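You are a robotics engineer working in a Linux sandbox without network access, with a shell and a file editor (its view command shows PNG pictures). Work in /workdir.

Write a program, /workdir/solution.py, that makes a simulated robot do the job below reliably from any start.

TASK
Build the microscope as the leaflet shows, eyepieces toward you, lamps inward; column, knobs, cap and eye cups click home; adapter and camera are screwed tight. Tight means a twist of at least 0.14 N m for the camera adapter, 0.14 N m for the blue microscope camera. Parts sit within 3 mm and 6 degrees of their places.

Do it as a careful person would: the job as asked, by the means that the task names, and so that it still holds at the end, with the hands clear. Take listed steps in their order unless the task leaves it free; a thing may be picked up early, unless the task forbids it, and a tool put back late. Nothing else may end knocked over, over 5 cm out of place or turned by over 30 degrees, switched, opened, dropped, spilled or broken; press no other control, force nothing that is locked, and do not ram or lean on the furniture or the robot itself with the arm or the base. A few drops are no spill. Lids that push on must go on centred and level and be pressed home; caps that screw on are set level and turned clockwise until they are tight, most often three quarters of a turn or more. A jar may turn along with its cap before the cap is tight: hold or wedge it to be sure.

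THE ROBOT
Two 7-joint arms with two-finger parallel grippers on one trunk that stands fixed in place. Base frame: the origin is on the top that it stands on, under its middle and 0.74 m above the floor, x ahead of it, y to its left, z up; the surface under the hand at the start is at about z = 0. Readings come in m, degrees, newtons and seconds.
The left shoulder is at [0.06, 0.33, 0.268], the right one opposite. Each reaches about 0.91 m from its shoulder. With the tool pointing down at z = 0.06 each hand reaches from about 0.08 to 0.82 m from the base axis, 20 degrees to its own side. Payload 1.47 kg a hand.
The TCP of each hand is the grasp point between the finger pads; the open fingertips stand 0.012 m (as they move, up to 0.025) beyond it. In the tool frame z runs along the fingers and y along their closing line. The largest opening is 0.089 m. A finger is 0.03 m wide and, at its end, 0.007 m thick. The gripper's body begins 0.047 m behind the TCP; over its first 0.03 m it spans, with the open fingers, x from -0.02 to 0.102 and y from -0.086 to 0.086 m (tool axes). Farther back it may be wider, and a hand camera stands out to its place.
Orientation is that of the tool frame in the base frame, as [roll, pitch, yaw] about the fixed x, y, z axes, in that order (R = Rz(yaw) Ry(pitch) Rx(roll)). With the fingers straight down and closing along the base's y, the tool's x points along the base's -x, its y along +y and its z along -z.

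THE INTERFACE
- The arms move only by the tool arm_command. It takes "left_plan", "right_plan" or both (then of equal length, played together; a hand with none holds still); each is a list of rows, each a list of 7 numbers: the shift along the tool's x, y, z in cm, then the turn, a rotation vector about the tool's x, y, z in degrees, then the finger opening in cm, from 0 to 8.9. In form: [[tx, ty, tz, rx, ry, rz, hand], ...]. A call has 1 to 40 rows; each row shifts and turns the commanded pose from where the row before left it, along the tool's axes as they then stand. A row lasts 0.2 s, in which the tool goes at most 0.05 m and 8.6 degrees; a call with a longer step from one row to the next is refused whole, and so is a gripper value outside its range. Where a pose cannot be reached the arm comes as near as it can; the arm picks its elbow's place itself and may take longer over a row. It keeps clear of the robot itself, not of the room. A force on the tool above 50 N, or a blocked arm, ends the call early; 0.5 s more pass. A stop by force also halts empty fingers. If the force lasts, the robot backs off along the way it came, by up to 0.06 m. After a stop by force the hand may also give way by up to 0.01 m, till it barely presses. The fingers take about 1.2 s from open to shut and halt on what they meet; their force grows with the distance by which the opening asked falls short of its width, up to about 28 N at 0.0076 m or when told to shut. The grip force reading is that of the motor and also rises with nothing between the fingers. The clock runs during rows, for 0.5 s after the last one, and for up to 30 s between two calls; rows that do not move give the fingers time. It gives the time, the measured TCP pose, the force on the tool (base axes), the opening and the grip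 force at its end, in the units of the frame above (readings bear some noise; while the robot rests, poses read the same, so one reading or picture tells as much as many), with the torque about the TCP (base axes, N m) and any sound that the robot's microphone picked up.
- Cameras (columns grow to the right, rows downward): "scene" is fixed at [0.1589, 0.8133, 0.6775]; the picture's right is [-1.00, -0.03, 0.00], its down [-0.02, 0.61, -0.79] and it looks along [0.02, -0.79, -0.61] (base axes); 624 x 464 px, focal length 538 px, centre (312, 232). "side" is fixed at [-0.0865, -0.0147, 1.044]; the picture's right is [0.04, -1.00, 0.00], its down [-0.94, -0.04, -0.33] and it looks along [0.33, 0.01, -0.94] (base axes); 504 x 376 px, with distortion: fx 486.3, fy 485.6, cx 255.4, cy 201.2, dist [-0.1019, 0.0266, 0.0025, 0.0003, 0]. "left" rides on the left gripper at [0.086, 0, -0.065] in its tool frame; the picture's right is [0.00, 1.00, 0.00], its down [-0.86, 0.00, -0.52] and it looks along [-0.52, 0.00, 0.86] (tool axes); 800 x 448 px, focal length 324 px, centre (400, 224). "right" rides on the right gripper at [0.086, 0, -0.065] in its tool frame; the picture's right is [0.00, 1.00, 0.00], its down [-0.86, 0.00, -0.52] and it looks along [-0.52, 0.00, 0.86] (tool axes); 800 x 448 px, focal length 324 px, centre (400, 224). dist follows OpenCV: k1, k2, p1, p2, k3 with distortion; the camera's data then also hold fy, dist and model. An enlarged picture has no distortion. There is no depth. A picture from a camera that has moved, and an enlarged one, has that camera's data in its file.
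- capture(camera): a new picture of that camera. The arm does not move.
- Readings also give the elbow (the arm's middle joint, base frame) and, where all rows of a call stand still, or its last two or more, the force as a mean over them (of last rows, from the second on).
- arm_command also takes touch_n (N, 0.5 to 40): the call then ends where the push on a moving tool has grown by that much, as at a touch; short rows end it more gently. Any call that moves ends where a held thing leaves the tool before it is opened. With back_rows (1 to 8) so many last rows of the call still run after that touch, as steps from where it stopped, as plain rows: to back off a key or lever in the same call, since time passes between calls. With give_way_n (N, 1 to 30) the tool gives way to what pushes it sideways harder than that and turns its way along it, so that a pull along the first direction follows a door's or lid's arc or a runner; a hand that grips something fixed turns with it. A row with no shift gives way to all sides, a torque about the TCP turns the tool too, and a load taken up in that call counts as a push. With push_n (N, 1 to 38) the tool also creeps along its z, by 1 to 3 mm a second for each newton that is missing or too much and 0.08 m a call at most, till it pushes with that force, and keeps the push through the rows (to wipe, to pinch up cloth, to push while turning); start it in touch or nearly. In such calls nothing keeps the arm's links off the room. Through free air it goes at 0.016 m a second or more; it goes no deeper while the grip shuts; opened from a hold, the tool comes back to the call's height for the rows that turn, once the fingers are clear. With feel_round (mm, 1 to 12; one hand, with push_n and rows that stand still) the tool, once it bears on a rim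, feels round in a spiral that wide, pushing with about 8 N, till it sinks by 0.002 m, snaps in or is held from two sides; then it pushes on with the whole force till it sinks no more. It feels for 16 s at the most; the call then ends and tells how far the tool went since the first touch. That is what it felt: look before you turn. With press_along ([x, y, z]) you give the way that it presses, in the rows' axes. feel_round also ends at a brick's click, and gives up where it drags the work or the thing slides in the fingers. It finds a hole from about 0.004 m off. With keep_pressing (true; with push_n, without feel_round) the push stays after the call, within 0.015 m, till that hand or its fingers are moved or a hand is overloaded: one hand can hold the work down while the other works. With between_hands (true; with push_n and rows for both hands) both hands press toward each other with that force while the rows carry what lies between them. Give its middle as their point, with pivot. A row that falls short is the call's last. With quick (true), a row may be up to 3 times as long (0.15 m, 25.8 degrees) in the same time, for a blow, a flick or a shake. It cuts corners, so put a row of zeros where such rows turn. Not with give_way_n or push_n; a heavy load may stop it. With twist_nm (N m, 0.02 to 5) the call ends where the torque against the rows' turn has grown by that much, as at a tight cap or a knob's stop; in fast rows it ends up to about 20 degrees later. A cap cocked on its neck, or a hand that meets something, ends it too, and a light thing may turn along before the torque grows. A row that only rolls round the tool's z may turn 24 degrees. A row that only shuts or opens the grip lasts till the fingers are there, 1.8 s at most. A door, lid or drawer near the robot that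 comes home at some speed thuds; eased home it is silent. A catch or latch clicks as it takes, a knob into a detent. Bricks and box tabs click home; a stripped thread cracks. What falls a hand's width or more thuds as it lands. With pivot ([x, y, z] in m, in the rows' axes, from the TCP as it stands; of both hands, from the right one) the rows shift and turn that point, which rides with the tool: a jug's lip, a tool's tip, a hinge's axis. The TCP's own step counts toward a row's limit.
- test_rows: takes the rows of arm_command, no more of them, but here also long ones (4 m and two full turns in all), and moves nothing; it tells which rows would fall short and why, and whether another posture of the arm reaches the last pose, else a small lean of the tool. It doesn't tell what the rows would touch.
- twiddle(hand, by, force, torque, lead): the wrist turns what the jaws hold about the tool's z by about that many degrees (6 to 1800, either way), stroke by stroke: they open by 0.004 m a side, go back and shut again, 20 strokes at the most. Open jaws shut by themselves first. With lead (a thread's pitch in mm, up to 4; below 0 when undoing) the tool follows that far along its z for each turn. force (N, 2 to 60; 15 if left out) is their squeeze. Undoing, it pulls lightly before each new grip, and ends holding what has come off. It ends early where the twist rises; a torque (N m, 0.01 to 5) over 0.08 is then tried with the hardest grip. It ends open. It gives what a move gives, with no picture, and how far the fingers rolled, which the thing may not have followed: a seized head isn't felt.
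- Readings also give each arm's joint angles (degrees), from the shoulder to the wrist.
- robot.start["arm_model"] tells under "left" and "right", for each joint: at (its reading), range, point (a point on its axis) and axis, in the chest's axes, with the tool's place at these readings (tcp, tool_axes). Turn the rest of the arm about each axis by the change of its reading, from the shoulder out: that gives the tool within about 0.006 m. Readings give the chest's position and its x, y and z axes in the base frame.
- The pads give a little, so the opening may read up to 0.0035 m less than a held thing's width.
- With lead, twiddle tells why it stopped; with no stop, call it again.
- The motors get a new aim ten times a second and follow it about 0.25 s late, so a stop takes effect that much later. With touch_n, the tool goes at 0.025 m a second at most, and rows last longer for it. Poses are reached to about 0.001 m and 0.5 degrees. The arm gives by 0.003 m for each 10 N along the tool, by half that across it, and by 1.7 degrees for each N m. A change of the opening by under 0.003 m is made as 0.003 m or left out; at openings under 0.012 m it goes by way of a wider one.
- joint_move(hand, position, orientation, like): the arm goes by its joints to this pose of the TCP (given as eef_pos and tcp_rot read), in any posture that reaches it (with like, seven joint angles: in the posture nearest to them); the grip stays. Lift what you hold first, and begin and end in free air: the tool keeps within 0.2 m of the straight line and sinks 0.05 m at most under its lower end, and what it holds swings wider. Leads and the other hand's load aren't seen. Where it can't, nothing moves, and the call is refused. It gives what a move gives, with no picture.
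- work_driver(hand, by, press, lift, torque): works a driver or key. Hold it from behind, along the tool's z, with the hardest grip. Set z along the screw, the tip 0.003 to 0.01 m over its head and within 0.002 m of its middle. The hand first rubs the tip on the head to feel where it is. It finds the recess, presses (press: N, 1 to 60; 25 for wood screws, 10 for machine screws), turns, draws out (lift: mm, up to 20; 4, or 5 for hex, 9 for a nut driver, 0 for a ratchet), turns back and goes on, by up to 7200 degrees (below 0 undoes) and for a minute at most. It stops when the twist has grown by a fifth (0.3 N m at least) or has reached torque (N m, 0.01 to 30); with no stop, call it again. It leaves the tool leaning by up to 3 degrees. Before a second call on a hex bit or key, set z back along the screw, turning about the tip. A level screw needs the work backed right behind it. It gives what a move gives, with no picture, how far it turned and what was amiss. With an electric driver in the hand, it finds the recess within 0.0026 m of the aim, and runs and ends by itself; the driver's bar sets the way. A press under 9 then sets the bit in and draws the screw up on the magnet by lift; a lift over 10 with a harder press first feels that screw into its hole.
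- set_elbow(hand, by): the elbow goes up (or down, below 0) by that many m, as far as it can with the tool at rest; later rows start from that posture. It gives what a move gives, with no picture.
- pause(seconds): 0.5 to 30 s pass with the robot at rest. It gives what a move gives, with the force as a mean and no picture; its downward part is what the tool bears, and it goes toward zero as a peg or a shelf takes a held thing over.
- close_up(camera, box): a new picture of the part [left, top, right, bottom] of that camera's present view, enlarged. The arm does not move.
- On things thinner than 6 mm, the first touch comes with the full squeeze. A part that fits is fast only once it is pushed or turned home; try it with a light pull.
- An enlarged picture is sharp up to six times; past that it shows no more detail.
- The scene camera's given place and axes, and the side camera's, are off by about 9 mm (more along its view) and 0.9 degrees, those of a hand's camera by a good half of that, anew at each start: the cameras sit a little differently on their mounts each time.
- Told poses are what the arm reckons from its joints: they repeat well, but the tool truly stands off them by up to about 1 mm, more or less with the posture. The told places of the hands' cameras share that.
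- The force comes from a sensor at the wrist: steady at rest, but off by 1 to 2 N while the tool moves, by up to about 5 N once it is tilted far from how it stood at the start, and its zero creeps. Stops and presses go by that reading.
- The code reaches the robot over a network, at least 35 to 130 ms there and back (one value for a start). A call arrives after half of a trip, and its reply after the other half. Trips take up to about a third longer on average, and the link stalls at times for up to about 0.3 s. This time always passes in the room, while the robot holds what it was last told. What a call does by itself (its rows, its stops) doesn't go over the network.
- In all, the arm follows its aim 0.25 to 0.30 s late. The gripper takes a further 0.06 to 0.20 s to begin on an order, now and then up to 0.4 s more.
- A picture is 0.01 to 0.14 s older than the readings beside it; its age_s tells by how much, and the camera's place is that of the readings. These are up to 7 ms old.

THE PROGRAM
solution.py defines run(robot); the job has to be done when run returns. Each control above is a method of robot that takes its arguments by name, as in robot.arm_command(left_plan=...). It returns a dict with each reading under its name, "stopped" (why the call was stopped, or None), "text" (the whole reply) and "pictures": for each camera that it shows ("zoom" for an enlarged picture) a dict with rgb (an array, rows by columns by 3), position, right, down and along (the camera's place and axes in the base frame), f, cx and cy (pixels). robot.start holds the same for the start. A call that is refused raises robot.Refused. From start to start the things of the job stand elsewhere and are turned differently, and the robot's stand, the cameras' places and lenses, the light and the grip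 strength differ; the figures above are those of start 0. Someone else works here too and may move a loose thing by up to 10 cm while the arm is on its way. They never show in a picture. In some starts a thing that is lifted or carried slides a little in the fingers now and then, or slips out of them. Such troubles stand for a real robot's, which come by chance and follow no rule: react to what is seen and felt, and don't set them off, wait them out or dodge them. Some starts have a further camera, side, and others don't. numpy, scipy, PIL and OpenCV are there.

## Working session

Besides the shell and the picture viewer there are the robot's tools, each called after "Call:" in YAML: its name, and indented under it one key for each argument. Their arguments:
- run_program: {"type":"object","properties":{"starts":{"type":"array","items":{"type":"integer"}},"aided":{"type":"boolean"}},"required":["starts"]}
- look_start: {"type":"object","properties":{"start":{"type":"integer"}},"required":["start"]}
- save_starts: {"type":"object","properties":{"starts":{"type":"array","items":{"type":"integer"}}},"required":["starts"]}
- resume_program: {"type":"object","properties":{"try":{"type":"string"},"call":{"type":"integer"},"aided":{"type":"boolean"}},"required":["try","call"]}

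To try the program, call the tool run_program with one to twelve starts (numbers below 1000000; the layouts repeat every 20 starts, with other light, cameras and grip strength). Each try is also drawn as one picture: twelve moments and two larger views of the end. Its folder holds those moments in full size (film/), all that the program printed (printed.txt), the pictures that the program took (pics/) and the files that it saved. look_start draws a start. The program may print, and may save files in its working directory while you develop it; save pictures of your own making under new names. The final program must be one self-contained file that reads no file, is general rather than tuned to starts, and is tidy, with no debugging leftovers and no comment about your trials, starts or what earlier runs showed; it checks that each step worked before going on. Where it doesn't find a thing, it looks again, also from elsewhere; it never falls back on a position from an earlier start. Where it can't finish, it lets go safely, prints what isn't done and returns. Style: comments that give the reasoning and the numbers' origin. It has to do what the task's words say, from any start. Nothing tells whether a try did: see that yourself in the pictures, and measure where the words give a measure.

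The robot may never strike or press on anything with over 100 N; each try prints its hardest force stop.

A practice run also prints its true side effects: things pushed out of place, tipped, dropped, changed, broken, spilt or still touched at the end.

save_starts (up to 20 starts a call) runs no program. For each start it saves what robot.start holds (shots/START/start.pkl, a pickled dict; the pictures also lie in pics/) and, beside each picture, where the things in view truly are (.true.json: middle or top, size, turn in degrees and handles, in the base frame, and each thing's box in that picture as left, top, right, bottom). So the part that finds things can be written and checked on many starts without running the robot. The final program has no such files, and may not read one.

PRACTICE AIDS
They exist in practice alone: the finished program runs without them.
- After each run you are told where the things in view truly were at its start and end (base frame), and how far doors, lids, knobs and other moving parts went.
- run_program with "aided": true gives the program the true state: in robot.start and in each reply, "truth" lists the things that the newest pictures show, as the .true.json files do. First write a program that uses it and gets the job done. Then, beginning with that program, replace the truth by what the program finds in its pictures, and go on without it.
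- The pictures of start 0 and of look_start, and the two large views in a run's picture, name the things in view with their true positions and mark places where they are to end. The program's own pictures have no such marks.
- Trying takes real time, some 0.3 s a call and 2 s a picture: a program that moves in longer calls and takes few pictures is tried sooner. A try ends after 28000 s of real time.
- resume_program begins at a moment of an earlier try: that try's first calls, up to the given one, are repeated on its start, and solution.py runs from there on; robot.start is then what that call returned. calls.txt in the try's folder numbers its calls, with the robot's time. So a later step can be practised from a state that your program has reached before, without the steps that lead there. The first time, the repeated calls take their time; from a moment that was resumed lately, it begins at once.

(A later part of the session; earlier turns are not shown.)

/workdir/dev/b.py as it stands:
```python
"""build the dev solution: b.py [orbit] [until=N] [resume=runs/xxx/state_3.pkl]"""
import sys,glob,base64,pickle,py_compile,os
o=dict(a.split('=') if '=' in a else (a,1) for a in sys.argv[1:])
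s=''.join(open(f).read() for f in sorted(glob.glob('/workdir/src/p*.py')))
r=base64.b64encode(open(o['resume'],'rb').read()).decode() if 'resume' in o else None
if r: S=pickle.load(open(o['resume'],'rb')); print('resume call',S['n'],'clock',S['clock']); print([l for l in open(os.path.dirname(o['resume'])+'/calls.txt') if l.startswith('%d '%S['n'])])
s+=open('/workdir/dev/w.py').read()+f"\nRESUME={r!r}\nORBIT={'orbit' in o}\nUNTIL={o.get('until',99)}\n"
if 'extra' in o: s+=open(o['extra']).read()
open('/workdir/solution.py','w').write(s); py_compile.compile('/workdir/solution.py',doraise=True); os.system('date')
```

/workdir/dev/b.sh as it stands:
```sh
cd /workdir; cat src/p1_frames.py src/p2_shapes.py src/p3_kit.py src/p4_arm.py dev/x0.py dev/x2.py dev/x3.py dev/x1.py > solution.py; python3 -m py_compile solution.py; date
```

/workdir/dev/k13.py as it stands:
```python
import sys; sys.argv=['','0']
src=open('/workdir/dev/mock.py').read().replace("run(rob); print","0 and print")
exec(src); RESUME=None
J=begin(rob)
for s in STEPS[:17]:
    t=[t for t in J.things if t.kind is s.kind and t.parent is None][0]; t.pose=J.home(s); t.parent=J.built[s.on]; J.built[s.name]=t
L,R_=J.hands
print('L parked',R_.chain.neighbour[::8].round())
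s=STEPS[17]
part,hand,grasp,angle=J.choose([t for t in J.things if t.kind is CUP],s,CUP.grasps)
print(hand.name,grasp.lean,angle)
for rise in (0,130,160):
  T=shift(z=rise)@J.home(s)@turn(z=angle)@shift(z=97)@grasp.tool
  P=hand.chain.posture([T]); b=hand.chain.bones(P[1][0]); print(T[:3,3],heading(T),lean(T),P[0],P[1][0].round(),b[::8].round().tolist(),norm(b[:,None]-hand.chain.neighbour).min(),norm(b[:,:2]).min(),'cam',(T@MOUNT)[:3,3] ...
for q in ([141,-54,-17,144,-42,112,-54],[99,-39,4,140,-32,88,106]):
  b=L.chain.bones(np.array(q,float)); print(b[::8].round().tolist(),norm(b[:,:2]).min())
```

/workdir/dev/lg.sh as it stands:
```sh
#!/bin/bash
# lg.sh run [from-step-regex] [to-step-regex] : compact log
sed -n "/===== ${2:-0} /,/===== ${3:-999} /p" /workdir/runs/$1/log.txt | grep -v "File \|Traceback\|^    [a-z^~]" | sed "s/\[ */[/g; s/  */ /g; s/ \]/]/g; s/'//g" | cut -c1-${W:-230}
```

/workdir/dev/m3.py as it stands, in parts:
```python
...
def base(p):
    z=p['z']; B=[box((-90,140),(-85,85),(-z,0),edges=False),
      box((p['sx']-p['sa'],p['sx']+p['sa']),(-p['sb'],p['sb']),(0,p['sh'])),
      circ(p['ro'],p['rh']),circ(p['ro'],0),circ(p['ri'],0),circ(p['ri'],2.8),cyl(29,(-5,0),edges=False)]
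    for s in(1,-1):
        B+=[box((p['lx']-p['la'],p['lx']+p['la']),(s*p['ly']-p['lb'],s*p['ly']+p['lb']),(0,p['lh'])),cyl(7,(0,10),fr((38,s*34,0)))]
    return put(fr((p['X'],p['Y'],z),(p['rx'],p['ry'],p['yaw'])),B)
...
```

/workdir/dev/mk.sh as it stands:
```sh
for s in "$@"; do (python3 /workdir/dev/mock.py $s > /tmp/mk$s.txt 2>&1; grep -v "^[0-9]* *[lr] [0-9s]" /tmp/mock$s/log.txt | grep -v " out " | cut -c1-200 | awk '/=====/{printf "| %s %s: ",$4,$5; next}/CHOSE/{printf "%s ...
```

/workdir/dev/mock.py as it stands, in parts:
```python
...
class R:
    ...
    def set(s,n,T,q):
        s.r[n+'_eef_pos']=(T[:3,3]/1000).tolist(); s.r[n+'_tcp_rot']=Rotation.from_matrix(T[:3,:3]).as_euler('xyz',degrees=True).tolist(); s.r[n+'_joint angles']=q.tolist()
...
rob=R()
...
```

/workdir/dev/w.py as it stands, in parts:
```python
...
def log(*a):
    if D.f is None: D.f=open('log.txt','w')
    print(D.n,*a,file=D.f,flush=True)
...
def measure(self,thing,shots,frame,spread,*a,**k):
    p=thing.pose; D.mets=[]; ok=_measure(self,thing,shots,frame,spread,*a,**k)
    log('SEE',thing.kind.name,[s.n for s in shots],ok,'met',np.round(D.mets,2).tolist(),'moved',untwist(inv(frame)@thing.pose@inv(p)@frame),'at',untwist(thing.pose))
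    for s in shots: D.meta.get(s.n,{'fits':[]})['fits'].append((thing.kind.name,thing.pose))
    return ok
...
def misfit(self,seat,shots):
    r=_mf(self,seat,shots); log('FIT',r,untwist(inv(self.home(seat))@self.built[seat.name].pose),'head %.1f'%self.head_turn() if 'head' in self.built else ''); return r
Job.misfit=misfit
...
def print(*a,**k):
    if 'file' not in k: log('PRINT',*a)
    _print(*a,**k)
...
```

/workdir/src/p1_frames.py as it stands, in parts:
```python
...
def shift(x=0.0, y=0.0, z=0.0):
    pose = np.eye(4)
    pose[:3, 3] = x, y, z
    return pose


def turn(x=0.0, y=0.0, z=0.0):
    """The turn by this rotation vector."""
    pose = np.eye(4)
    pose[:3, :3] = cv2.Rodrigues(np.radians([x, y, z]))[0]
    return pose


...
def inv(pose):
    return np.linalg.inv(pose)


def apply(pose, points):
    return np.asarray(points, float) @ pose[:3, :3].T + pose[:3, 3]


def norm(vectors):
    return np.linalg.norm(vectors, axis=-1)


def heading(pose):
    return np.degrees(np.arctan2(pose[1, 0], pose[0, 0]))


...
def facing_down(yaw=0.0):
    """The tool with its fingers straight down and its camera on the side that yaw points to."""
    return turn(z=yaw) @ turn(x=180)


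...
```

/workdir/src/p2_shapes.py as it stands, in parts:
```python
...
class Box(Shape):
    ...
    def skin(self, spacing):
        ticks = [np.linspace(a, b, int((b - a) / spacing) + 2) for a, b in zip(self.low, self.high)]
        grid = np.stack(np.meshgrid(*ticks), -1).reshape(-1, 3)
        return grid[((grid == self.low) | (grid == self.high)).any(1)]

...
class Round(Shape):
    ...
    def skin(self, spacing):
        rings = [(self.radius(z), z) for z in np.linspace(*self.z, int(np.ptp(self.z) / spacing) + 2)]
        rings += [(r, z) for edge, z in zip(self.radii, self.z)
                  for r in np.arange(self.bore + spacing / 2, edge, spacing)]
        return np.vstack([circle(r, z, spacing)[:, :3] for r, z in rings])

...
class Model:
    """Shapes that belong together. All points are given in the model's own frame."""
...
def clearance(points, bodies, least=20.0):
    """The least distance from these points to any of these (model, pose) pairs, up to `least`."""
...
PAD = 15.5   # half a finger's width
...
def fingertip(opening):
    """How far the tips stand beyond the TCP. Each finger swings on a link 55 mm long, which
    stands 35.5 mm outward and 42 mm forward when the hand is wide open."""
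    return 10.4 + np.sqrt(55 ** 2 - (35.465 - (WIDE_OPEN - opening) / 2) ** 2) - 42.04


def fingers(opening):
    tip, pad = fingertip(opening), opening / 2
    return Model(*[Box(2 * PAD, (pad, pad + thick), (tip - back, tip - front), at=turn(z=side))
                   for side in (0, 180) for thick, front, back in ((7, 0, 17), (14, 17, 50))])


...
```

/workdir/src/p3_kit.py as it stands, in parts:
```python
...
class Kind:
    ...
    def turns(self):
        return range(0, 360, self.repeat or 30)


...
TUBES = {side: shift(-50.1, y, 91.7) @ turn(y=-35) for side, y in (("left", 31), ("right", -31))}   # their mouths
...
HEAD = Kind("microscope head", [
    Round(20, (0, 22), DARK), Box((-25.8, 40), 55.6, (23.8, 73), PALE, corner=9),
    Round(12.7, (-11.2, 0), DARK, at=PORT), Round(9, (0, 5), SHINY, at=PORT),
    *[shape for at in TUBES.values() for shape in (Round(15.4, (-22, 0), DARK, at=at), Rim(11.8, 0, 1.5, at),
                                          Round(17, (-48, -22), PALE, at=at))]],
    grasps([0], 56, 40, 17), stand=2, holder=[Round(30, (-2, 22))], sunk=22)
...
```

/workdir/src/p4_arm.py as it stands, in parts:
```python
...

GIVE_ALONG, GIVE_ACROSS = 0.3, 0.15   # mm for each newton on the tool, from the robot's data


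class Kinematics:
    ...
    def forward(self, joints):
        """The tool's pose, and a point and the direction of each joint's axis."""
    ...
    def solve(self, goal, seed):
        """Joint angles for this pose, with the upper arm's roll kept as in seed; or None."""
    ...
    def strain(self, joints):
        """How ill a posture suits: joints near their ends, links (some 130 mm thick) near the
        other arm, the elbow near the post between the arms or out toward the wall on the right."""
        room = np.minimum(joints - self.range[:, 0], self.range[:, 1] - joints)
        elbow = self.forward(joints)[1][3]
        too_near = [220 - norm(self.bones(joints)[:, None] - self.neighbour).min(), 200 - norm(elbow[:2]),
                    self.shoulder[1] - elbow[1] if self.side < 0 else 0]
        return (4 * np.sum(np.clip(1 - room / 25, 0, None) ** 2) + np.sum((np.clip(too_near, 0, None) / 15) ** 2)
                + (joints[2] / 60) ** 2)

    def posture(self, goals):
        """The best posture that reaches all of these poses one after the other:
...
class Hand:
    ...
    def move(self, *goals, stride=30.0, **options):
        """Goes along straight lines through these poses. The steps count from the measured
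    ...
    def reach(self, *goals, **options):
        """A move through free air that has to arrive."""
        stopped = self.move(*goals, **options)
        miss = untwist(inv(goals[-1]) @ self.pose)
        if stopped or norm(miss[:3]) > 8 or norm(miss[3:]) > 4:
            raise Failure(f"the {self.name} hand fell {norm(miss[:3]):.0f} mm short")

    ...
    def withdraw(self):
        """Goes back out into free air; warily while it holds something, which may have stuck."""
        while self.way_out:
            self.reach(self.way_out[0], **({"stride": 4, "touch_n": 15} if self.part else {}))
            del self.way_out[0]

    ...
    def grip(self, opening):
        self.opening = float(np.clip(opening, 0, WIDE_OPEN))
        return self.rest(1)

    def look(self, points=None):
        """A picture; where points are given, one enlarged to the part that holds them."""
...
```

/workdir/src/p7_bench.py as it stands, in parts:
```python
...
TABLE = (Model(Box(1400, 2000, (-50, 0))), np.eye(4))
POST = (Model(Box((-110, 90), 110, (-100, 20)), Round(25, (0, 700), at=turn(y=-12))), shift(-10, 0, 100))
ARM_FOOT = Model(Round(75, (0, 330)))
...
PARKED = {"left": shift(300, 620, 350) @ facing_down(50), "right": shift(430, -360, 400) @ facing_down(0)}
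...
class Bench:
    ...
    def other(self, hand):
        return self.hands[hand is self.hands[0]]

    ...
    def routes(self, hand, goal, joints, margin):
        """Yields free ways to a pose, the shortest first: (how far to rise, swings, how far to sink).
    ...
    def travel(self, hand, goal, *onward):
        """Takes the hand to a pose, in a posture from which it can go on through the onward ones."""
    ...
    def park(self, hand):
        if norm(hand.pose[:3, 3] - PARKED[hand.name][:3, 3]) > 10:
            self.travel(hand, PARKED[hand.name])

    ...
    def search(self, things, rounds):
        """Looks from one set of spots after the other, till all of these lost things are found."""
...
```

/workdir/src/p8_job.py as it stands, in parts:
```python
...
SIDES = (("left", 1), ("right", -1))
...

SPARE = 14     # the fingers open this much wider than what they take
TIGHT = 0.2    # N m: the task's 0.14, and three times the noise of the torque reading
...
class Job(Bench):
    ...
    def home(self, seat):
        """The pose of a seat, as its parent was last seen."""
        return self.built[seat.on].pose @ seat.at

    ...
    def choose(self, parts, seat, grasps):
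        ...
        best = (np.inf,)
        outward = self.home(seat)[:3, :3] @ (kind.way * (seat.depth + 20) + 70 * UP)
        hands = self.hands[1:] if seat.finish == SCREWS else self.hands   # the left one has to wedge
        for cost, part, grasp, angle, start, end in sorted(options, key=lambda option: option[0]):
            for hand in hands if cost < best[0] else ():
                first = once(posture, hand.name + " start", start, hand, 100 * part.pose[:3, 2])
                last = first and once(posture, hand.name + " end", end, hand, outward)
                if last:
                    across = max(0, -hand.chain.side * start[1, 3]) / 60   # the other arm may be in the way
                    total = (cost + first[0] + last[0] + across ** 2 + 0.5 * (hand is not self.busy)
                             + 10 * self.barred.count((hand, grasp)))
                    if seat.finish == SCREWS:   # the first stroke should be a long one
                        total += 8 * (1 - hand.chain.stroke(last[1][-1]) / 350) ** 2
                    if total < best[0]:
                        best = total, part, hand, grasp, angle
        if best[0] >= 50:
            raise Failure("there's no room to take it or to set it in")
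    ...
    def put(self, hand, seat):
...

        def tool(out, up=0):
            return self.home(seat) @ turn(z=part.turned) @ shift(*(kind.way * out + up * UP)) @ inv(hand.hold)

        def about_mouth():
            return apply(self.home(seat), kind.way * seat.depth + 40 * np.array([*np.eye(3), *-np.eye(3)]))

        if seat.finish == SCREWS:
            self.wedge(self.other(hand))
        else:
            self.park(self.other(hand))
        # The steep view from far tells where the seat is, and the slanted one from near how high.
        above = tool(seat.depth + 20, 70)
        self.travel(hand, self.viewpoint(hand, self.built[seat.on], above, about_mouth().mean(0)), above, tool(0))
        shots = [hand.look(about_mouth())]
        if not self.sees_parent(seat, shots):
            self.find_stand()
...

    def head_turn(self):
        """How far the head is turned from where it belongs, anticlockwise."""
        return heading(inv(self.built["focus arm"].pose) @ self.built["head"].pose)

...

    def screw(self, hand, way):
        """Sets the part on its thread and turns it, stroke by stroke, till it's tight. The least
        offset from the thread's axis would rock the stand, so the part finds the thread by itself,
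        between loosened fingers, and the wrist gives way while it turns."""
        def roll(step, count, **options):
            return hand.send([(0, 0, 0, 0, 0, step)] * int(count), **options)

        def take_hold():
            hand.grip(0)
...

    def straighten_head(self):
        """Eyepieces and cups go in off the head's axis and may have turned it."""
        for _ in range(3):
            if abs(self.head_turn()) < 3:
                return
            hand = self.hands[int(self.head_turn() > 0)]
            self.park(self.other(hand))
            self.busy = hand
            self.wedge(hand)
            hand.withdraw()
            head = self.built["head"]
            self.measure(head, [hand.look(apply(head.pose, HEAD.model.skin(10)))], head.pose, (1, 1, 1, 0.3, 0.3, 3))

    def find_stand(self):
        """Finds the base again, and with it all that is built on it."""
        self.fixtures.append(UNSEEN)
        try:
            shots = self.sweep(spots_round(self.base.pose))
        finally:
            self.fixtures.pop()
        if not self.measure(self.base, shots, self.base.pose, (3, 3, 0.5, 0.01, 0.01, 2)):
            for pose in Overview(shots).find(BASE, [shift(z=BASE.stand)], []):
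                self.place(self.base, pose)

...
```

```bash
cd /workdir && python3 - <<'EOF'
p='src/p4_arm.py'; s=open(p).read()
s=s.replace('''        """How ill a posture suits: joints near their ends, links (some 130 mm thick) near the
        other arm, the elbow near the post between the arms or out toward the wall on the right."""
        room = np.minimum(joints - self.range[:, 0], self.range[:, 1] - joints)
        elbow = self.forward(joints)[1][3]
        too_near = [220 - norm(self.bones(joints)[:, None] - self.neighbour).min(), 200 - norm(elbow[:2]),
                    self.shoulder[1] - elbow[1] if self.side < 0 else 0]
''','''        """How ill a posture suits: joints near their ends, links (some 130 mm thick) near the
        other arm or the mast between the arms, the elbow out toward the wall on the right."""
        room = np.minimum(joints - self.range[:, 0], self.range[:, 1] - joints)
        elbow, bones = self.forward(joints)[1][3], self.bones(joints)
        too_near = [220 - norm(bones[:, None] - self.neighbour).min(), 200 - norm(elbow[:2]),
                    3 * (130 - norm(apply(inv(MAST), bones)[:, :2]).min()),
                    self.shoulder[1] - elbow[1] if self.side < 0 else 0]
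''')
s=s.replace('''GIVE_ALONG, GIVE_ACROSS = 0.3, 0.15   # mm for each newton on the tool, from the robot's data
''','''MAST = shift(-10, 0, 100) @ turn(y=-12)   # it rises from a post between the arms
''')
open(p,'w').write(s)
p='src/p7_bench.py'; s=open(p).read()
s=s.replace('''POST = (Model(Box((-110, 90), 110, (-100, 20)), Round(25, (0, 700), at=turn(y=-12))), shift(-10, 0, 100))''','''POST = (Model(Box((-120, 80), 110, (0, 120)), Round(25, (0, 700), at=MAST)), np.eye(4))''')
open(p,'w').write(s)

p='src/p8_job.py'; s=open(p).read()
s=s.replace("start[1, 3]) / 60   #","start[1, 3]) / 120   #")
a=s.index('    def head_turn(self'); b=s.index('    def screw(self')
s=s[:a]+'''    def astray(self):
        """How far the head is turned anticlockwise, and how far it stands to the left of the stage.
        It sits loose in the objective, and the focus arm has a degree of play on the column."""
        error = inv(self.base.pose) @ self.built["head"].pose
        return heading(error), error[1, 3]

    def wedge(self, hand, spot):
        """Stands shut fingers against a spot on the head's side, where that belongs. This pushes the
        head straight, or keeps it from turning along with a screw. The hand lies nearly level,
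        under the circle that the other one's camera sweeps."""
        head, side = self.built["head"], hand.chain.side

        def tool(back):
            turned, aside = self.astray()
            straight = head.pose @ shift(0, -aside) @ turn(z=-turned)
            pose = straight @ shift(*spot) @ facing_down(75 * side) @ turn(y=-78) @ shift(PAD, 0, -fingertip(0))
            if back > 0:
                back += max(0, side * apply(inv(straight) @ head.pose, spot)[1] - abs(spot[1]))
            return pose @ shift(z=clearance(apply(pose, fingers(0).skin(2)), [(HEAD.model, straight)]) - back)

        hand.withdraw()
        hand.grip(0)
        self.travel(hand, tool(50), tool(0))
        hand.way_out = [hand.pose]
        self.sees_head(hand)
        hand.reach(tool(10), stride=5, touch_n=3)
        hand.move(tool(-0.6), stride=1, touch_n=5)   # arm and stand give about that much

    def sees_head(self, hand):
        head = self.built["head"]
        self.measure(head, [hand.look(apply(head.pose, HEAD.model.skin(10)))], head.pose, (1.5, 1.5, 1.5, 0.5, 0.5, 3))

'''+s[b:]
a=s.index('    def straighten_head(self'); b=s.index('    def find_stand(self')
s=s[:a]+'''    def straighten_head(self):
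        """Screwing, and pushing into the tubes, may have turned the head or swung it aside."""
        for _ in range(3):
            turned, aside = self.astray()
            if abs(aside) > 1.5:
                hand = self.hands[int(aside < 0)]
                spot = FLANKS[hand.name]
            elif abs(turned) > 2:
                hand = self.hands[int(turned > 0)]
                spot = CHEEKS[hand.name]
            else:
                return
            self.park(self.other(hand))
            self.busy = hand
            self.wedge(hand, spot)
            hand.withdraw()
            self.sees_head(hand)

'''+s[b:]
s=s.replace("self.wedge(self.other(hand))",'self.wedge(self.other(hand), CHEEKS["left"])')
s=s.replace('''SPARE = 14 ''','''# Spots on the head's sides: pushed on a flank it swings with the focus arm, on a tube's cheek it turns.
FLANKS = {side: (0, 27.8 * y, 48) for side, y in SIDES}
CHEEKS = {side: apply(TUBES[side], (0, 15.4 * y, -7)) for side, y in SIDES}

SPARE = 14 ''')
open(p,'w').write(s)
p='dev/w.py'; s=open(p).read()
s=s.replace("'head %.1f'%self.head_turn()","'head %.1f %.1f'%self.astray()")
open(p,'w').write(s)
EOF
grep -n "GIVE_A" src/*; python3 dev/b.py && python3 dev/k13.py | head -12 && bash dev/mk.sh 0 3 | cut -c1-1200
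```

```text
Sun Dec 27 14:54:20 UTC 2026
L parked [[ 60. 330.   0.]
 [ 60. 330. 268.]
 [ 29. 292. 562.]
 [251. 561. 597.]
 [300. 620. 500.]]
right 16 330
[130.8 117.9 339.8] -29.77659209617867 157.5686387482874 1.125952932015464 [114. -13. -20. 116. -27.  72. 129.] [[60.0, -330.0, 0.0], [60.0, -330.0, 268.0], [84.0, -341.0, 565.0], [59.0, 10.0, 563.0], [78.0, 97.0, 478.0]] 209.11557003101552 59.66236083849659 cam [180.1  67.5 421.6]
[130.8 117.9 469.8] -29.77659209617867 157.5686387482874 1.849548368956494 [ 92.  -8.   0.  91. -21.  90. 118.] [[60.0, -330.0, 0.0], [60.0, -330.0, 268.0], [60.0, -320.0, 566.0], [46.0, 9.0, 688.0], [78.0, 97.0, 608.0]] 199.6002847320064 46.922608852898264 cam [180.1  67.5 551.6]
[130.8 117.9 499.8] -29.77659209617867 157.5686387482874 1.8599722775955434 [ 93.  -6.   0.  83. -21.  95. 117.] [[60.0, -330.0, 0.0], [60.0, -330.0, 268.0], [59.0, -308.0, 565.0], [44.0, 9.0, 717.0], [78.0, 97.0, 638.0]] 199.5428799079881 44.9622489467404 cam [180.1  67.5 581.6]
[[60.0, 330.0, 0.0], [60.0, 330.0, 268.0], [231.0, 449.0, 481.0], [19.0, 177.0, 549.0], [40.0, 116.0, 444.0]] 122.9578509207519
[[60.0, 330.0, 0.0], [60.0, 330.0, 268.0], [79.0, 472.0, 529.0], [5.0, 129.0, 539.0], [44.0, 57.0, 448.0]] 72.16720264553598
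done ['snap', 'snap', 'snap', 'snap', 'snap', 'snap'] []
1043.7999999999988 417
| stage plate: left L22 y-150 3.9s 39 CREEP [-0.  0.  0.] -> [0. 0. 0.] 0.0 p [256.8  88.2  58.5] F [0. 0. 0.]
39    in  off [0. 0. 6.]
42 FIT None [0. 0. 0. 0. 0. 0.] 
| right clip: left L24 y30 7.9s 58 CREEP [ 0. -0.  0.] -> [ 0. -0.  0.] -0.0 p [307.4  55.2  76.1] F [0. 0. 0.]
58    in  off [ 0.  0. 11.]
61 FIT None [ 0.  0. -0.  0. -0.  0.] 
| left clip: left L24 y-0 4.2s 76 CREEP [0. 0. 0.] -> [0. 0. 0.] 0.0 p [305.8 129.4  76.1] F [0. 0. 0.]
76    in  off [ 0.  0. 11.]
79 FIT None [ 0.  0.  0. -0.  0. -0.] 
| column real: left L0 y0 0.2s 95 CREEP [0. 0. 0.] -> [0. 0. 0.] 0.0 p [373.  90. 213.] F [0. 0. 0.]
95    in  off [ 0. -0. 28.]
98 FIT None [0. 0. 0. 0. 0. 0.] 
| spacer real: left L29 y-90 0.3s 114 CREEP [0. 0. 0.] -> [0. 0. 0.] -0.0 p [373.   56.  249.4] F [0. 0. 0.]
114    in  off [  0.   0. 154.]
118 FIT None [ 0.  0. -0. -0. -0.  0.] 
| focus arm: left L0 y180 0.1s 134 CREEP [0. 0. 0.] -> [0. 0. 0.] 0.0 p [338.   90.  246.3] F [0. 0. 0.]
134    in  off [  0.  -0. 112.]
137 FIT None [0. 0. 0. 0. 0. 0.] 
| left knob: left L0 y-90 0.2s 154 CREEP [-0.  0.  0.] -> [0. 0. 0.] 0.0 p [343.  146.  130.8] F [0. 0. 0.]
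154    in  off [11.5 -0.  -0. ]
157 FIT None [ 0.5  0.   0.   0.  -0.  -0. ] 
| right knob: left L0 y90 0.1s 173 CREEP [-0.  0.  0.] -> [0. 0. 0.] 0.0 p [343.   34.  130.8] F [0. 0. 0.]
173    in  off [11.5 -0.   0. ]
176 FIT None [0.5 0.  0.  0.  0.  0. ] 
| column cap: left L0 y97 0.2s 207 CREEP [0. 0. 0.] -> [0. 0. 0.] 0.0 p [373.   90.  229.6] F [0. 0. 0.]
207    in  off [ 0.  0. 10.]
210 FIT None [ 0.  0.  0.  0.  0. -0.] 
| left lamp: right L0 y90 0.2s 227 CREEP [0. 0. 0.] -> [0. 0. 0.] 0.0 p [254.  152.  119.4] F [0. 0. 0.]
227    in  off [ 0. -0. 20.]
230 FIT None [ 0.  0.  0.  0. -0. -0.] 
| right lamp: right L0 y90 0.1s 246 CREEP [0. 0. 0.] -> [0. 0. 0.] 0.0 p [254.   28.  119.4] F [0. 0. 0.]
246    in  off [ 0. -0. 20.]
249 FIT None [0. 0. 0. 0. 0. 0.] 
| objective real: right L0 y30 0.4s 266 CREEP [0. 0. 0.] -> [0. 0. 0.] 0.0 p [260.   90.  198.1] F [0. 0. 0.]
266    in  off [ 0.  0. 42.]
269 FIT None [ 0.  0.  0.  0.  0. -0.] 
| head real: right L0 y0 0.1s 285 CREEP [0. 0. 0.] -> [0. 0. 0.] 0.0 p [277.  90. 208.] F [0. 0. 0.]
285    in  off [ 0. -0. 24.]
288 FIT None [ 0.  0.  0. -0. -0.  0.] head 0.0 0.0
| camera adapter: right L0 y180 0.9s 308 CREEP [-0. -0.  0.] -> [-0. -0.  0.] 0.0 p [281.8  90.  245.2] F [0. 0. 0.]
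311 FIT None [0. 0. 0. 0. 0. 0.] head 0.0 0.0
| camera real: right L0 y90 0.3s 331 CREEP [-0. -0.  0.] -> [-0. -0.  0.] 0.0 p [281.8  90.  280.2] F [0. 0. 0.]
334 FIT None [ 0.  0.  0. -0. -0. -0.] head 0.0 0.0
| left eyepiece: left L0 y180 2.0s 353 CREEP [-0.  0. -0.] -> [-0.  0. -0.] -0.0 p [182.2 121.  256.1] F [0. 0. 0.]
353    in  off [ 0. -0. 23.]
356 FIT None [-0.  0.  0. -0. -0.  0.] head 0.0 0.0
| right eyepiece: left L0 y-90 1.0s 373 CREEP [0. 0. 0.] -> [0. 0. 0.] 0.0 p [182.2  59.  256.1] F [0. 0. 0.]
373    in  off [ 0. -0. 23.]
376 FIT None [-0. -0.  0. -0. -0. -0.] head 0.0 0.0
| left eye: right L16 y-0 9.1s 394 CREEP [-0.  0. -0.] -> [-0.  0. -0.] 0.0 p [181.3 117.9 267.7] F [0. 0. 0.]
394    in  off [-0. -0.  9.]
397 FIT None [-0.  0. -0. -0.  0. -0.] head 0.0 0.0
| right eye: right L24 y-0 5.9s 413 CREEP [0. 0. 0.] -> [-0.  0. -0.] -0.0 p [183.9  59.  270.7] F [0. 0. 0.]
413    in  off [-0. -0.  9.]
416 FIT None [-0.  0. -0.  0.  0. -0.] head 0.0 0.0
417 PRINT done ['snap', 'snap', 'snap', 'snap', 'snap', 'snap'] []
417 PRINT 1043.7999999999988 417

done ['snap', 'snap', 'snap', 'snap', 'snap', 'snap'] []
1032.6999999999987 414
| stage plate: left L22 y120 4.5s 39 CREEP [0. 0. 0.] -> [0. 0. 0.] 0.0 p [261.8  93.2  58.5] F [0. 0. 0.]
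39    in  off [ 0. -0.  6.]
42 FIT None [ 0. -0.  0. -0.  0.  0.] 
| right clip: left L24 y30 6.4s 58 CREEP [ 0. -0.  0.] -> [ 0. -0.  0.] -0.0 p [307.4  55.2  76.1] F [0. 0. 0.]
58    in  off [ 0.  0. 11.]
61 FIT None [ 0.  0. -0.  0. -0.  0.] 
| left clip: left L24 y-0 4.1s 76 CREEP [0. 0. 0.] -> [0. 0. 0.] 0.0 p [305.8 129.4  76.1] F [0. 0. 0.]
76    in  off [ 0.  0. 11.]
79 FIT None [ 0.  0.  0. -0.  0. -0.] 
| column real: left L0 y0 0.2s 95 CREEP [0. 0. 0.] -> [0. 0. 0.] 0.0 p [373.  90. 213.] F [0. 0. 0.]
95    in  off [ 0. -0. 28.]
98 FIT None [0. 0. 0. 0. 0. 0.] 
| spacer real: left L29 y-103 0.3s 114 CREEP [ 0. -0.  0.] -> [0. 0. 0.] 0.0 p [373.   56.  249.4] F [0. 0. 0.]
114    in  off [  0.   0. 154.]
118 FIT None [ 0.  0.  0.  0. -0.  0.] 
| focus arm: left L0 y180 0.1s 134 CREEP [0. 0. 0.] -> [0. 0. 0.] 0.0 p [338.   90.  246.3] F [0. 0. 0.]
134    in  off [  0.  -0. 112.]
137 FIT None [0. 0. 0. 0. 0. 0.] 
| left knob: left L0 y-90 0.3s 154 CREEP [-0.  0.  0.] -> [0. 0. 0.] 0.0 p [343.  146.  130.8] F [0. 0. 0.]
154    in  off [11.5 -0.  -0. ]
157 FIT None [ 0.5  0.   0.   0.  -0.  -0. ] 
| right knob: left L0 y90 0.1s 173 CREEP [-0.  0.  0.] -> [0. 0. 0.] 0.0 p [343.   34.  130.8] F [0. 0. 0.]
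173    in  off [11.5 -0.   0. ]
176 FIT None [0.5 0.  0.  0.  0.  0. ] 
| column cap: left L0 y79 0.4s 207 CREEP [0. 0. 0.] -> [0. 0. 0.] 0.0 p [373.   90.  229.6] F [0. 0. 0.]
207    in  off [ 0.  0. 10.]
210 FIT None [ 0.  0.  0.  0. -0.  0.] 
| left lamp: right L0 y90 0.3s 227 CREEP [0. 0. 0.] -> [0. 0. 0.] 0.0 p [254.  152.  119.4] F [0. 0. 0.]
227    in  off [ 0. -0. 20.]
230 FIT None [ 0.  0.  0.  0. -0. -0.] 
| right lamp: right L0 y90 0.1s 246 CREEP [0. 0. 0.] -> [0. 0. 0.] 0.0 p [254.   28.  119.4] F [0. 0. 0.]
246    in  off [ 0. -0. 20.]
249 FIT None [0. 0. 0. 0. 0. 0.] 
| objective real: right L0 y30 0.6s 266 CREEP [0. 0. 0.] -> [0. 0. 0.] 0.0 p [260.   90.  198.1] F [0. 0. 0.]
266    in  off [-0. -0. 42.]
269 FIT None [ 0.  0.  0.  0.  0. -0.] 
| head real: right L0 y0 0.1s 285 CREEP [0. 0. 0.] -> [0. 0. 0.] 0.0 p [277.  90. 208.] F [0. 0. 0.]
285    in  off [ 0. -0. 24.]
288 FIT None [ 0.  0.  0. -0. -0.  0.] head 0.0 0.0
| camera adapter: right L0 y180 0.8s 308 CREEP [-0. -0.  0.] -> [ 0. -0.  0.] 0.0 p [281.8  90.  245.2] F [0. 0. 0.]
311 FIT None [0. 0. 0. 0. 0. 0.] head 0.0 0.0
| camera real: right L0 y107 0.3s 331 CREEP [-0. -0.  0.] -> [-0. -0.  0.] 0.0 p [281.8  90.  280.2] F [0. 0. 0.]
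334 FIT None [ 0.  0.  0. -0. -0. -0.] head 0.0 0.0
| left eyepiece: left L0 y0 2.3s 352 CREEP [-0.  0. -0.] -> [-0.  0. -0.] -0.0 p [182.2 121.  256.1] F [0. 0. 0.]
352    in  off [-0. -0. 23.]
355 FIT None [-0.  0.  0.  0.  0. -0.] head 0.0 0.0
| right eyepiece: left L0 y30 1.0s 370 CREEP [-0. -0. -0.] -> [-0.  0. -0.] -0.0 p [182.2  59.  256.1] F [0. 0. 0.]
370    in  off [-0. -0. 23.]
373 FIT None [-0. -0.  0. -0.  0. -0.] head 0.0 0.0
| left eye: right L16 y-0 9.9s 391 CREEP [0. 0. 0.] -> [0. 0. 0.] 0.0 p [181.3 117.9 267.7] F [0. 0. 0.]
391    in  off [ 0. -0.  9.]
394 FIT None [-0.  0. -0. -0.  0.  0.] head 0.0 0.0
| right eye: right L16 y-0 5.3s 410 CREEP [ 0. -0.  0.] -> [ 0. -0.  0.] 0.0 p [179.4  64.4 266.4] F [0. 0. 0.]
410    in  off [-0. -0.  9.]
413 FIT None [-0. -0. -0. -0.  0. -0.] head 0.0 0.0
414 PRINT done ['snap', 'snap', 'snap', 'snap', 'snap', 'snap'] []
414 PRINT 1032.6999999999987 414
```

```bash
cd /workdir && sed -i 's/grep -v " out "/grep -v " out \\| in  off\\|CREEP\\|FIT None"/' dev/mk.sh && python3 dev/b.py resume=runs/026_start0/state_17.pkl
```

```text
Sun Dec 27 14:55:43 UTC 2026
resume call 513 clock 1123.5
['513 1123.7 s close_up\n']
```

Call:
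resume_program:
  try: "026_start0"
  call: 513

```text
start 0: the program ran to its end; ended at 1271 s after 66 calls; force stops 0; side effects: ms cup1 is still touched; pressed on wallx+ with the arm or base; picture: runs/027_start0/film.png
truly, at the start (base frame, m): stage plate middle [0.199, 0.269, 0.009], turned -99.0 degrees; stage clip middle [0.203, 0.335, 0.019], turned -90.0 degrees; stage clip middle [0.203, 0.39, 0.019], turned -90.0 degrees; spot lamp middle [0.272, -0.158, 0.045], turned -90.0 degrees; spot lamp middle [0.272, -0.224, 0.045], turned -90.0 degrees; height spacer middle [0.272, 0.239, 0.025], turned -91.0 degrees; focus arm middle [0.34, 0.314, 0.026], turned -90.0 degrees; objective lens middle [0.381, -0.056, 0.03], turned -87.0 degrees; microscope head middle [0.379, -0.178, 0.056], turned -90.0 degrees; eyepiece middle [0.198, -0.148, 0.03], turned -90.0 degrees; eyepiece middle [0.198, -0.214, 0.03], turned -90.0 degrees; microscope column middle [0.37, 0.402, 0.093], turned -90.0 degrees; focus knob middle [0.19, -0.075, 0.021], turned 0.0 degrees; focus knob middle [0.256, -0.065, 0.021], turned 0.0 degrees; column cap middle [0.348, 0.223, 0.011], turned -83.0 degrees; rubber eye cup middle [0.209, -0.273, 0.013], turned -88.0 degrees
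truly, at the end (base frame, m): stage plate middle [0.26, 0.09, 0.029], turned -100.0 degrees; stage clip middle [0.288, 0.117, 0.038], turned -55.0 degrees; stage clip middle [0.289, 0.063, 0.038], turned -125.0 degrees; spot lamp middle [0.254, 0.148, 0.065], turned -90.0 degrees; spot lamp middle [0.254, 0.033, 0.065], turned 90.0 degrees; height spacer middle [0.373, 0.09, 0.071], turned -89.0 degrees; focus arm middle [0.31, 0.089, 0.113], turned -89.0 degrees; objective lens middle [0.26, 0.088, 0.119], turned -88.0 degrees; microscope head middle [0.248, 0.087, 0.173], turned -89.0 degrees; eyepiece middle [0.206, 0.118, 0.217], turned -89.0 degrees; eyepiece middle [0.206, 0.056, 0.217], turned -91.0 degrees; microscope column middle [0.373, 0.09, 0.113], turned -89.0 degrees; focus knob middle [0.343, 0.058, 0.114], turned -179.0 degrees; focus knob middle [0.343, 0.121, 0.114], turned -179.0 degrees; column cap middle [0.373, 0.09, 0.201], turned -90.0 degrees; rubber eye cup middle [0.209, -0.273, 0.013], turned -88.0 degrees
The left eye cup: the right arm was stopped on its way (stopped (right hand): the arm was blocked (forearm on something outside); the commanded pose is now the measured one).
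The left eye cup: the right hand fell 25 mm short.
The left eye cup: the right arm was stopped on its way (stopped (right hand): the arm was blocked (forearm on something outside); the commanded pose is now the measured one).
The left eye cup: no free way for the right hand.
The left eye cup: the right arm was stopped on its way (stopped (right hand): the arm was blocked (forearm on something outside); the commanded pose is now the measured one).
The left eye cup: the right arm was stopped on its way (stopped (right hand): the arm was blocked (forearm on something outside); the commanded pose is now the measured one).
The left eye cup: the right arm was stopped on its way (stopped (right hand): the arm was blocked (forearm on something outside); the commanded pose is now the measured one).
FAILED left eye cup Failure("the left eye cup couldn't be fitted in 7 tries")
```

```bash
cd /workdir && W=200 bash dev/lg.sh 027_start0 17 | head -24 | cut -c1-220
```

```text
513 ===== 17 left eye cup real 0
513 CHOSE right lean 16 w 36 yaw 0 turn 330 8.4s
514 l swing t1135 p [226.9 338.2 349.8] y25 F [0.3 -0.3 0.2] M [0.07, 0.04, 0.02] w41.6 q [20 -63 2 142 -16 102 44] 
515 l swing t1137 p [300.3 620.1 350.] y50 F [0.2 -0.2 0.2] M [0.06, 0.02, 0.01] w41.6 q [-49 -20 -1 117 0 83 0] 
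516 r 1 t1138 p [430.3 -359.3 400.5] y-0 F [-0.2 -0.1 0.2] M [0.02, -0.03, 0.02] w50.0 
517 r swing t1140 p [271.1 -288.1 103.1] y-0 F [-0.2 -0.5 -0.3] M [0.08, -0.02, 0.0] w50.0 q [-9 -28 19 162 12 61 -1] 
518 SEE eye cup [518] True met [0.93] moved [1.3 0.8 1. 0. 0. -0.] at [265.6 -287.8 4.8 0. 0. 0.1]
519 r 16 {touch_n: 6} t1145 p [271.6 -288.1 34.] y0 F [-0.3 -0.4 -0.5] M [0.06, -0.02, 0.01] w50.0 
520 SEE eye cup [520] True met [0.86] moved [-0.3 -0.1 0.3 0. -0. -0.] at [265.3 -287.9 5.2 0. -0. 0.1]
520 SEE eye cup [518, 520] True met [0.88] moved [0.7 0.1 0.2 -0. -0. 0.] at [266. -287.8 5.4 0. -0. 0.1]
521 r 1 t1147 p [271.9 -288.1 34.3] y0 F [-0.2 -0.4 -0.3] M [0.08, -0.03, 0.01] w33.6 
522 r 4 {touch_n: 25} t1148 p [272. -288. 41.7] y0 F [-0.4 -0.2 -0.7] M [0.04, -0.03, 0.01] w33.3 
523 r 4 t1151 p [271.8 -287.6 82.1] y0 F [-0.5 -0.3 -0.5] M [0.06, -0.04, 0.0] w33.3 
524 r swing t1152 p [274.6 -161.4 203.3] y-0 F [-0.3 0.2 0.6] M [0.0, -0.05, 0.03] w33.3 q [31 -33 6 150 4 70 35] [the right forearm leant on something, up to 76 N, hardest press of base, trunk or arm
524 PRINT The left eye cup: the right arm was stopped on its way (stopped (right hand): the arm was blocked (forearm on something outside); the commanded pose is now the measured one).
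525 REFUSED joint_move was refused: it found no way there; nothing moved
526 r 4 t1156 p [272.5 -160.2 218.7] y0 F [-0.5 -0.1 -0.2] M [0.02, -0.07, 0.02] w33.3 [the right forearm leant on something, up to 58 N, hardest press of base, trunk or arm so far: 58 N, stops so far
526 PRINT The left eye cup: the right hand fell 25 mm short.
527 r swing t1157 p [272.2 -287.4 75.1] y0 F [-0.5 -0.4 -0.5] M [0.07, -0.05, 0.0] w33.3 q [-8 -22 19 164 12 54 0] [hardest press of base, trunk or arm so far: 58 N, stops so far: 2]
528 r 12 {touch_n: 6} t1160 p [272.2 -286.9 38.3] y0 F [-0.5 -0.5 -0.5] M [0.07, -0.06, 0.0] w33.3 [hardest press of base, trunk or arm so far: 58 N, stops so far: 2]
528 in off [0.2 0.9 4.]
529 r 13 {touch_n: 3} t1163 p [272.8 -286.9 33.5] y0 F [-0.4 -0.4 -0.6] M [0.07, -0.04, 0.01] w33.3 [hardest press of base, trunk or arm so far: 58 N, stops so far: 2, TOUCH]
529 out off [0.8 0.9 -0.8]
530 r 1 t1164 p [272.8 -286.9 33.5] y0 F [-0.4 -0.3 -0.4] M [0.06, -0.04, 0.01] w47.9 [hardest press of base, trunk or arm so far: 58 N, stops so far: 2]
```

View /workdir/runs/027_start0/film.png

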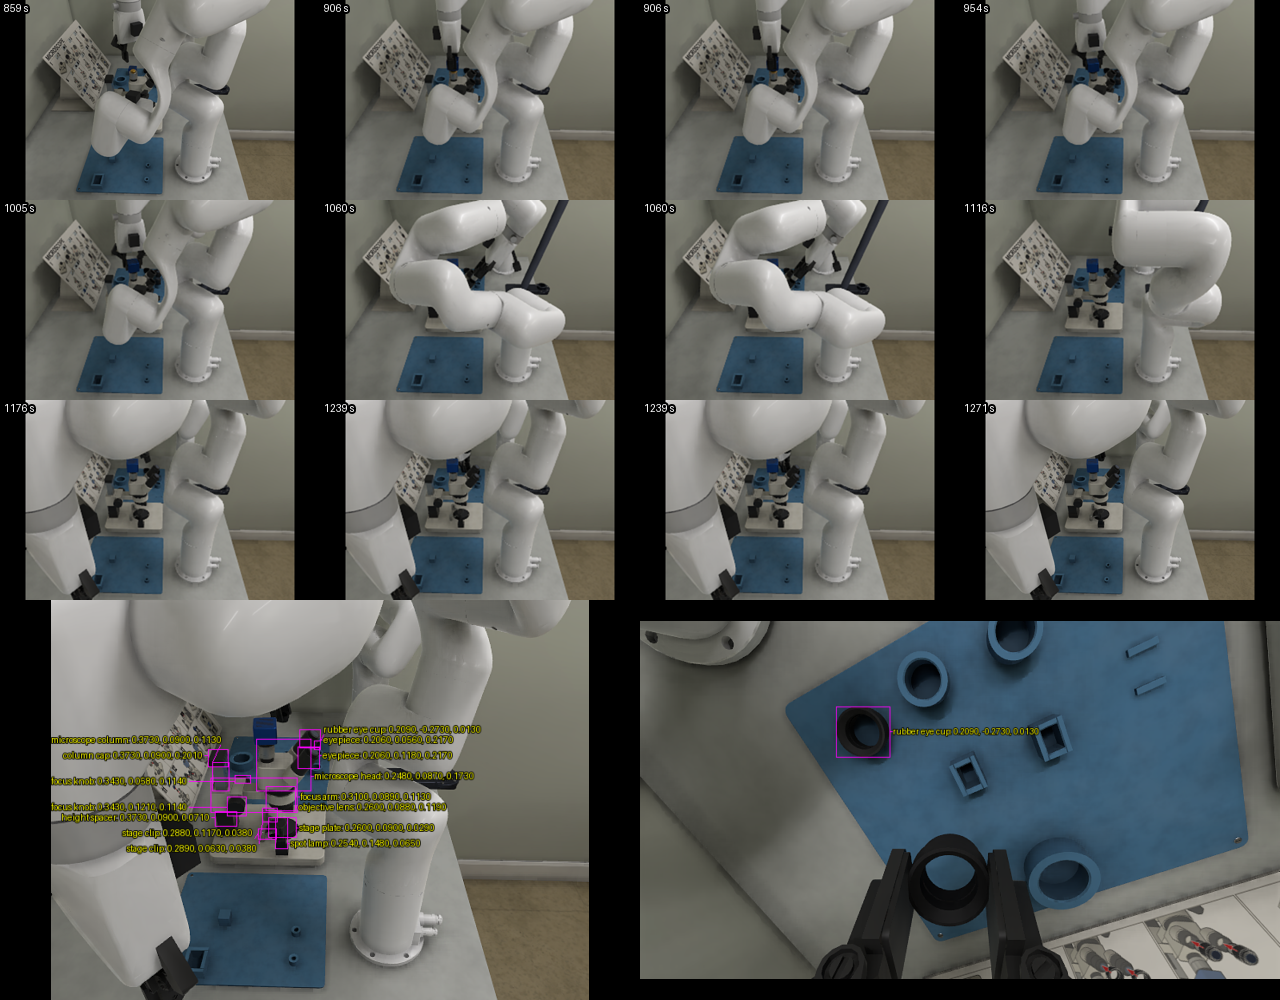

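```bash
cd /workdir && cat >> dev/k13.py <<'EOF'
print('---')
hand=R_; 
T0=shift(271.8,-287.6,82.1)@facing_down(0)@turn(y=-16 if grasp.tool[0,2]<0 else 16)
T0=shift(z=48)@part.pose@grasp.tool
q0=hand.chain.solve(T0,np.array([-9,-28,19,162,12,61,-1.])); rob.set('right',T0,q0); rob.set('left',PARKED['left'],L.chain.posture([PARKED['left']])[1][0])
hand.part=part; hand.hold=inv(grasp.tool); part.pose=None
G=J.home(s)@turn(z=angle)@shift(z=97)@grasp.tool; P=hand.chain.posture([G,J.home(s)@turn(z=angle)@grasp.tool]); print(q0.round(),P[1][0].round())
for rise,sw,sink in itertools.islice(J.routes(hand,G,P[1][0],22),4):
    st=[hand.chain.solve(shift(z=rise)@T0,q0)]+[a for _,a in sw]
    print(rise,sink,[a.round().tolist() for a in st],[round(min(hand.chain.forward(a+(b-a)*t)[1][3][1] for t in np.linspace(0,1,11))) for a,b in zip(st,st[1:])])
print(hand.chain.forward(np.array([31,-33,6,150,4,70,35.]))[1][3])
import glob,re
res=[]
for f in glob.glob('/workdir/runs/0[012]*/log.txt'):
    for l in open(f):
        m=re.search(r'^\d+ +r .* q \[([^\]]*)\](.*)',l)
        if m:
            q=np.array(m[1].split(),float); e=hand.chain.forward(q)[1][3]; res.append((round(e[1]),round(e[0]),'lean' in m[2],f[14:24],q[:4].tolist()))
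for r in sorted(res)[:16]: print(r)
EOF
python3 dev/b.py >/dev/null; python3 dev/k13.py | sed -n '/^---/,$p'
```

```text
---
[ -9. -24.  19. 164.  12.  55.  -0.] [114. -13. -20. 116. -27.  72. 129.]
0 200 [[-9.0, -24.0, 19.0, 164.0, 12.0, 55.0, -0.0], [69.0, -22.0, -10.0, 86.0, -15.0, 114.0, 65.0], [114.0, -1.0, -20.0, 70.0, -22.0, 103.0, 115.0]] [-393, -393]
0 240 [[-9.0, -24.0, 19.0, 164.0, 12.0, 55.0, -0.0], [68.0, -16.0, -10.0, 72.0, -15.0, 121.0, 62.0], [111.0, 7.0, -20.0, 53.0, -20.0, 111.0, 110.0]] [-364, -363]
0 200 [[-9.0, -24.0, 19.0, 164.0, 12.0, 55.0, -0.0], [66.0, -6.0, -10.0, 52.0, -15.0, 131.0, 58.0], [114.0, -1.0, -20.0, 70.0, -22.0, 103.0, 115.0]] [-338, -316]
40 200 [[-10.0, -31.0, 19.0, 161.0, 12.0, 65.0, -1.0], [69.0, -22.0, -10.0, 86.0, -15.0, 114.0, 66.0], [114.0, -1.0, -20.0, 70.0, -22.0, 103.0, 115.0]] [-393, -393]
[ -42.1 -385.1  542.3]
(-397, 11, False, '026_start0', [61.0, -26.0, 11.0, 124.0])
(-385, -42, True, '027_start0', [31.0, -33.0, 6.0, 150.0])
(-385, 30, False, '026_start0', [70.0, -22.0, 10.0, 111.0])
(-384, 44, False, '026_start0', [76.0, -21.0, 3.0, 108.0])
(-383, 42, False, '026_start0', [73.0, -21.0, 2.0, 108.0])
(-374, -43, True, '027_start0', [28.0, -32.0, 10.0, 151.0])
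(-373, -42, True, '027_start0', [24.0, -32.0, 2.0, 155.0])
(-367, -39, True, '027_start0', [20.0, -31.0, -1.0, 159.0])
(-360, -37, True, '027_start0', [18.0, -30.0, 2.0, 159.0])
(-355, 51, False, '026_start0', [86.0, -15.0, 8.0, 119.0])
(-349, -16, False, '018_start2', [34.0, -23.0, 31.0, 127.0])
(-343, 44, False, '024_start0', [50.0, -14.0, 4.0, 114.0])
(-342, 43, False, '022_start0', [49.0, -14.0, 5.0, 114.0])
(-339, 4, False, '016_start5', [27.0, -20.0, 20.0, 143.0])
(-339, 41, False, '020_start0', [40.0, -14.0, 6.0, 132.0])
(-338, 33, False, '018_start3', [38.0, -15.0, 11.0, 104.0])
```

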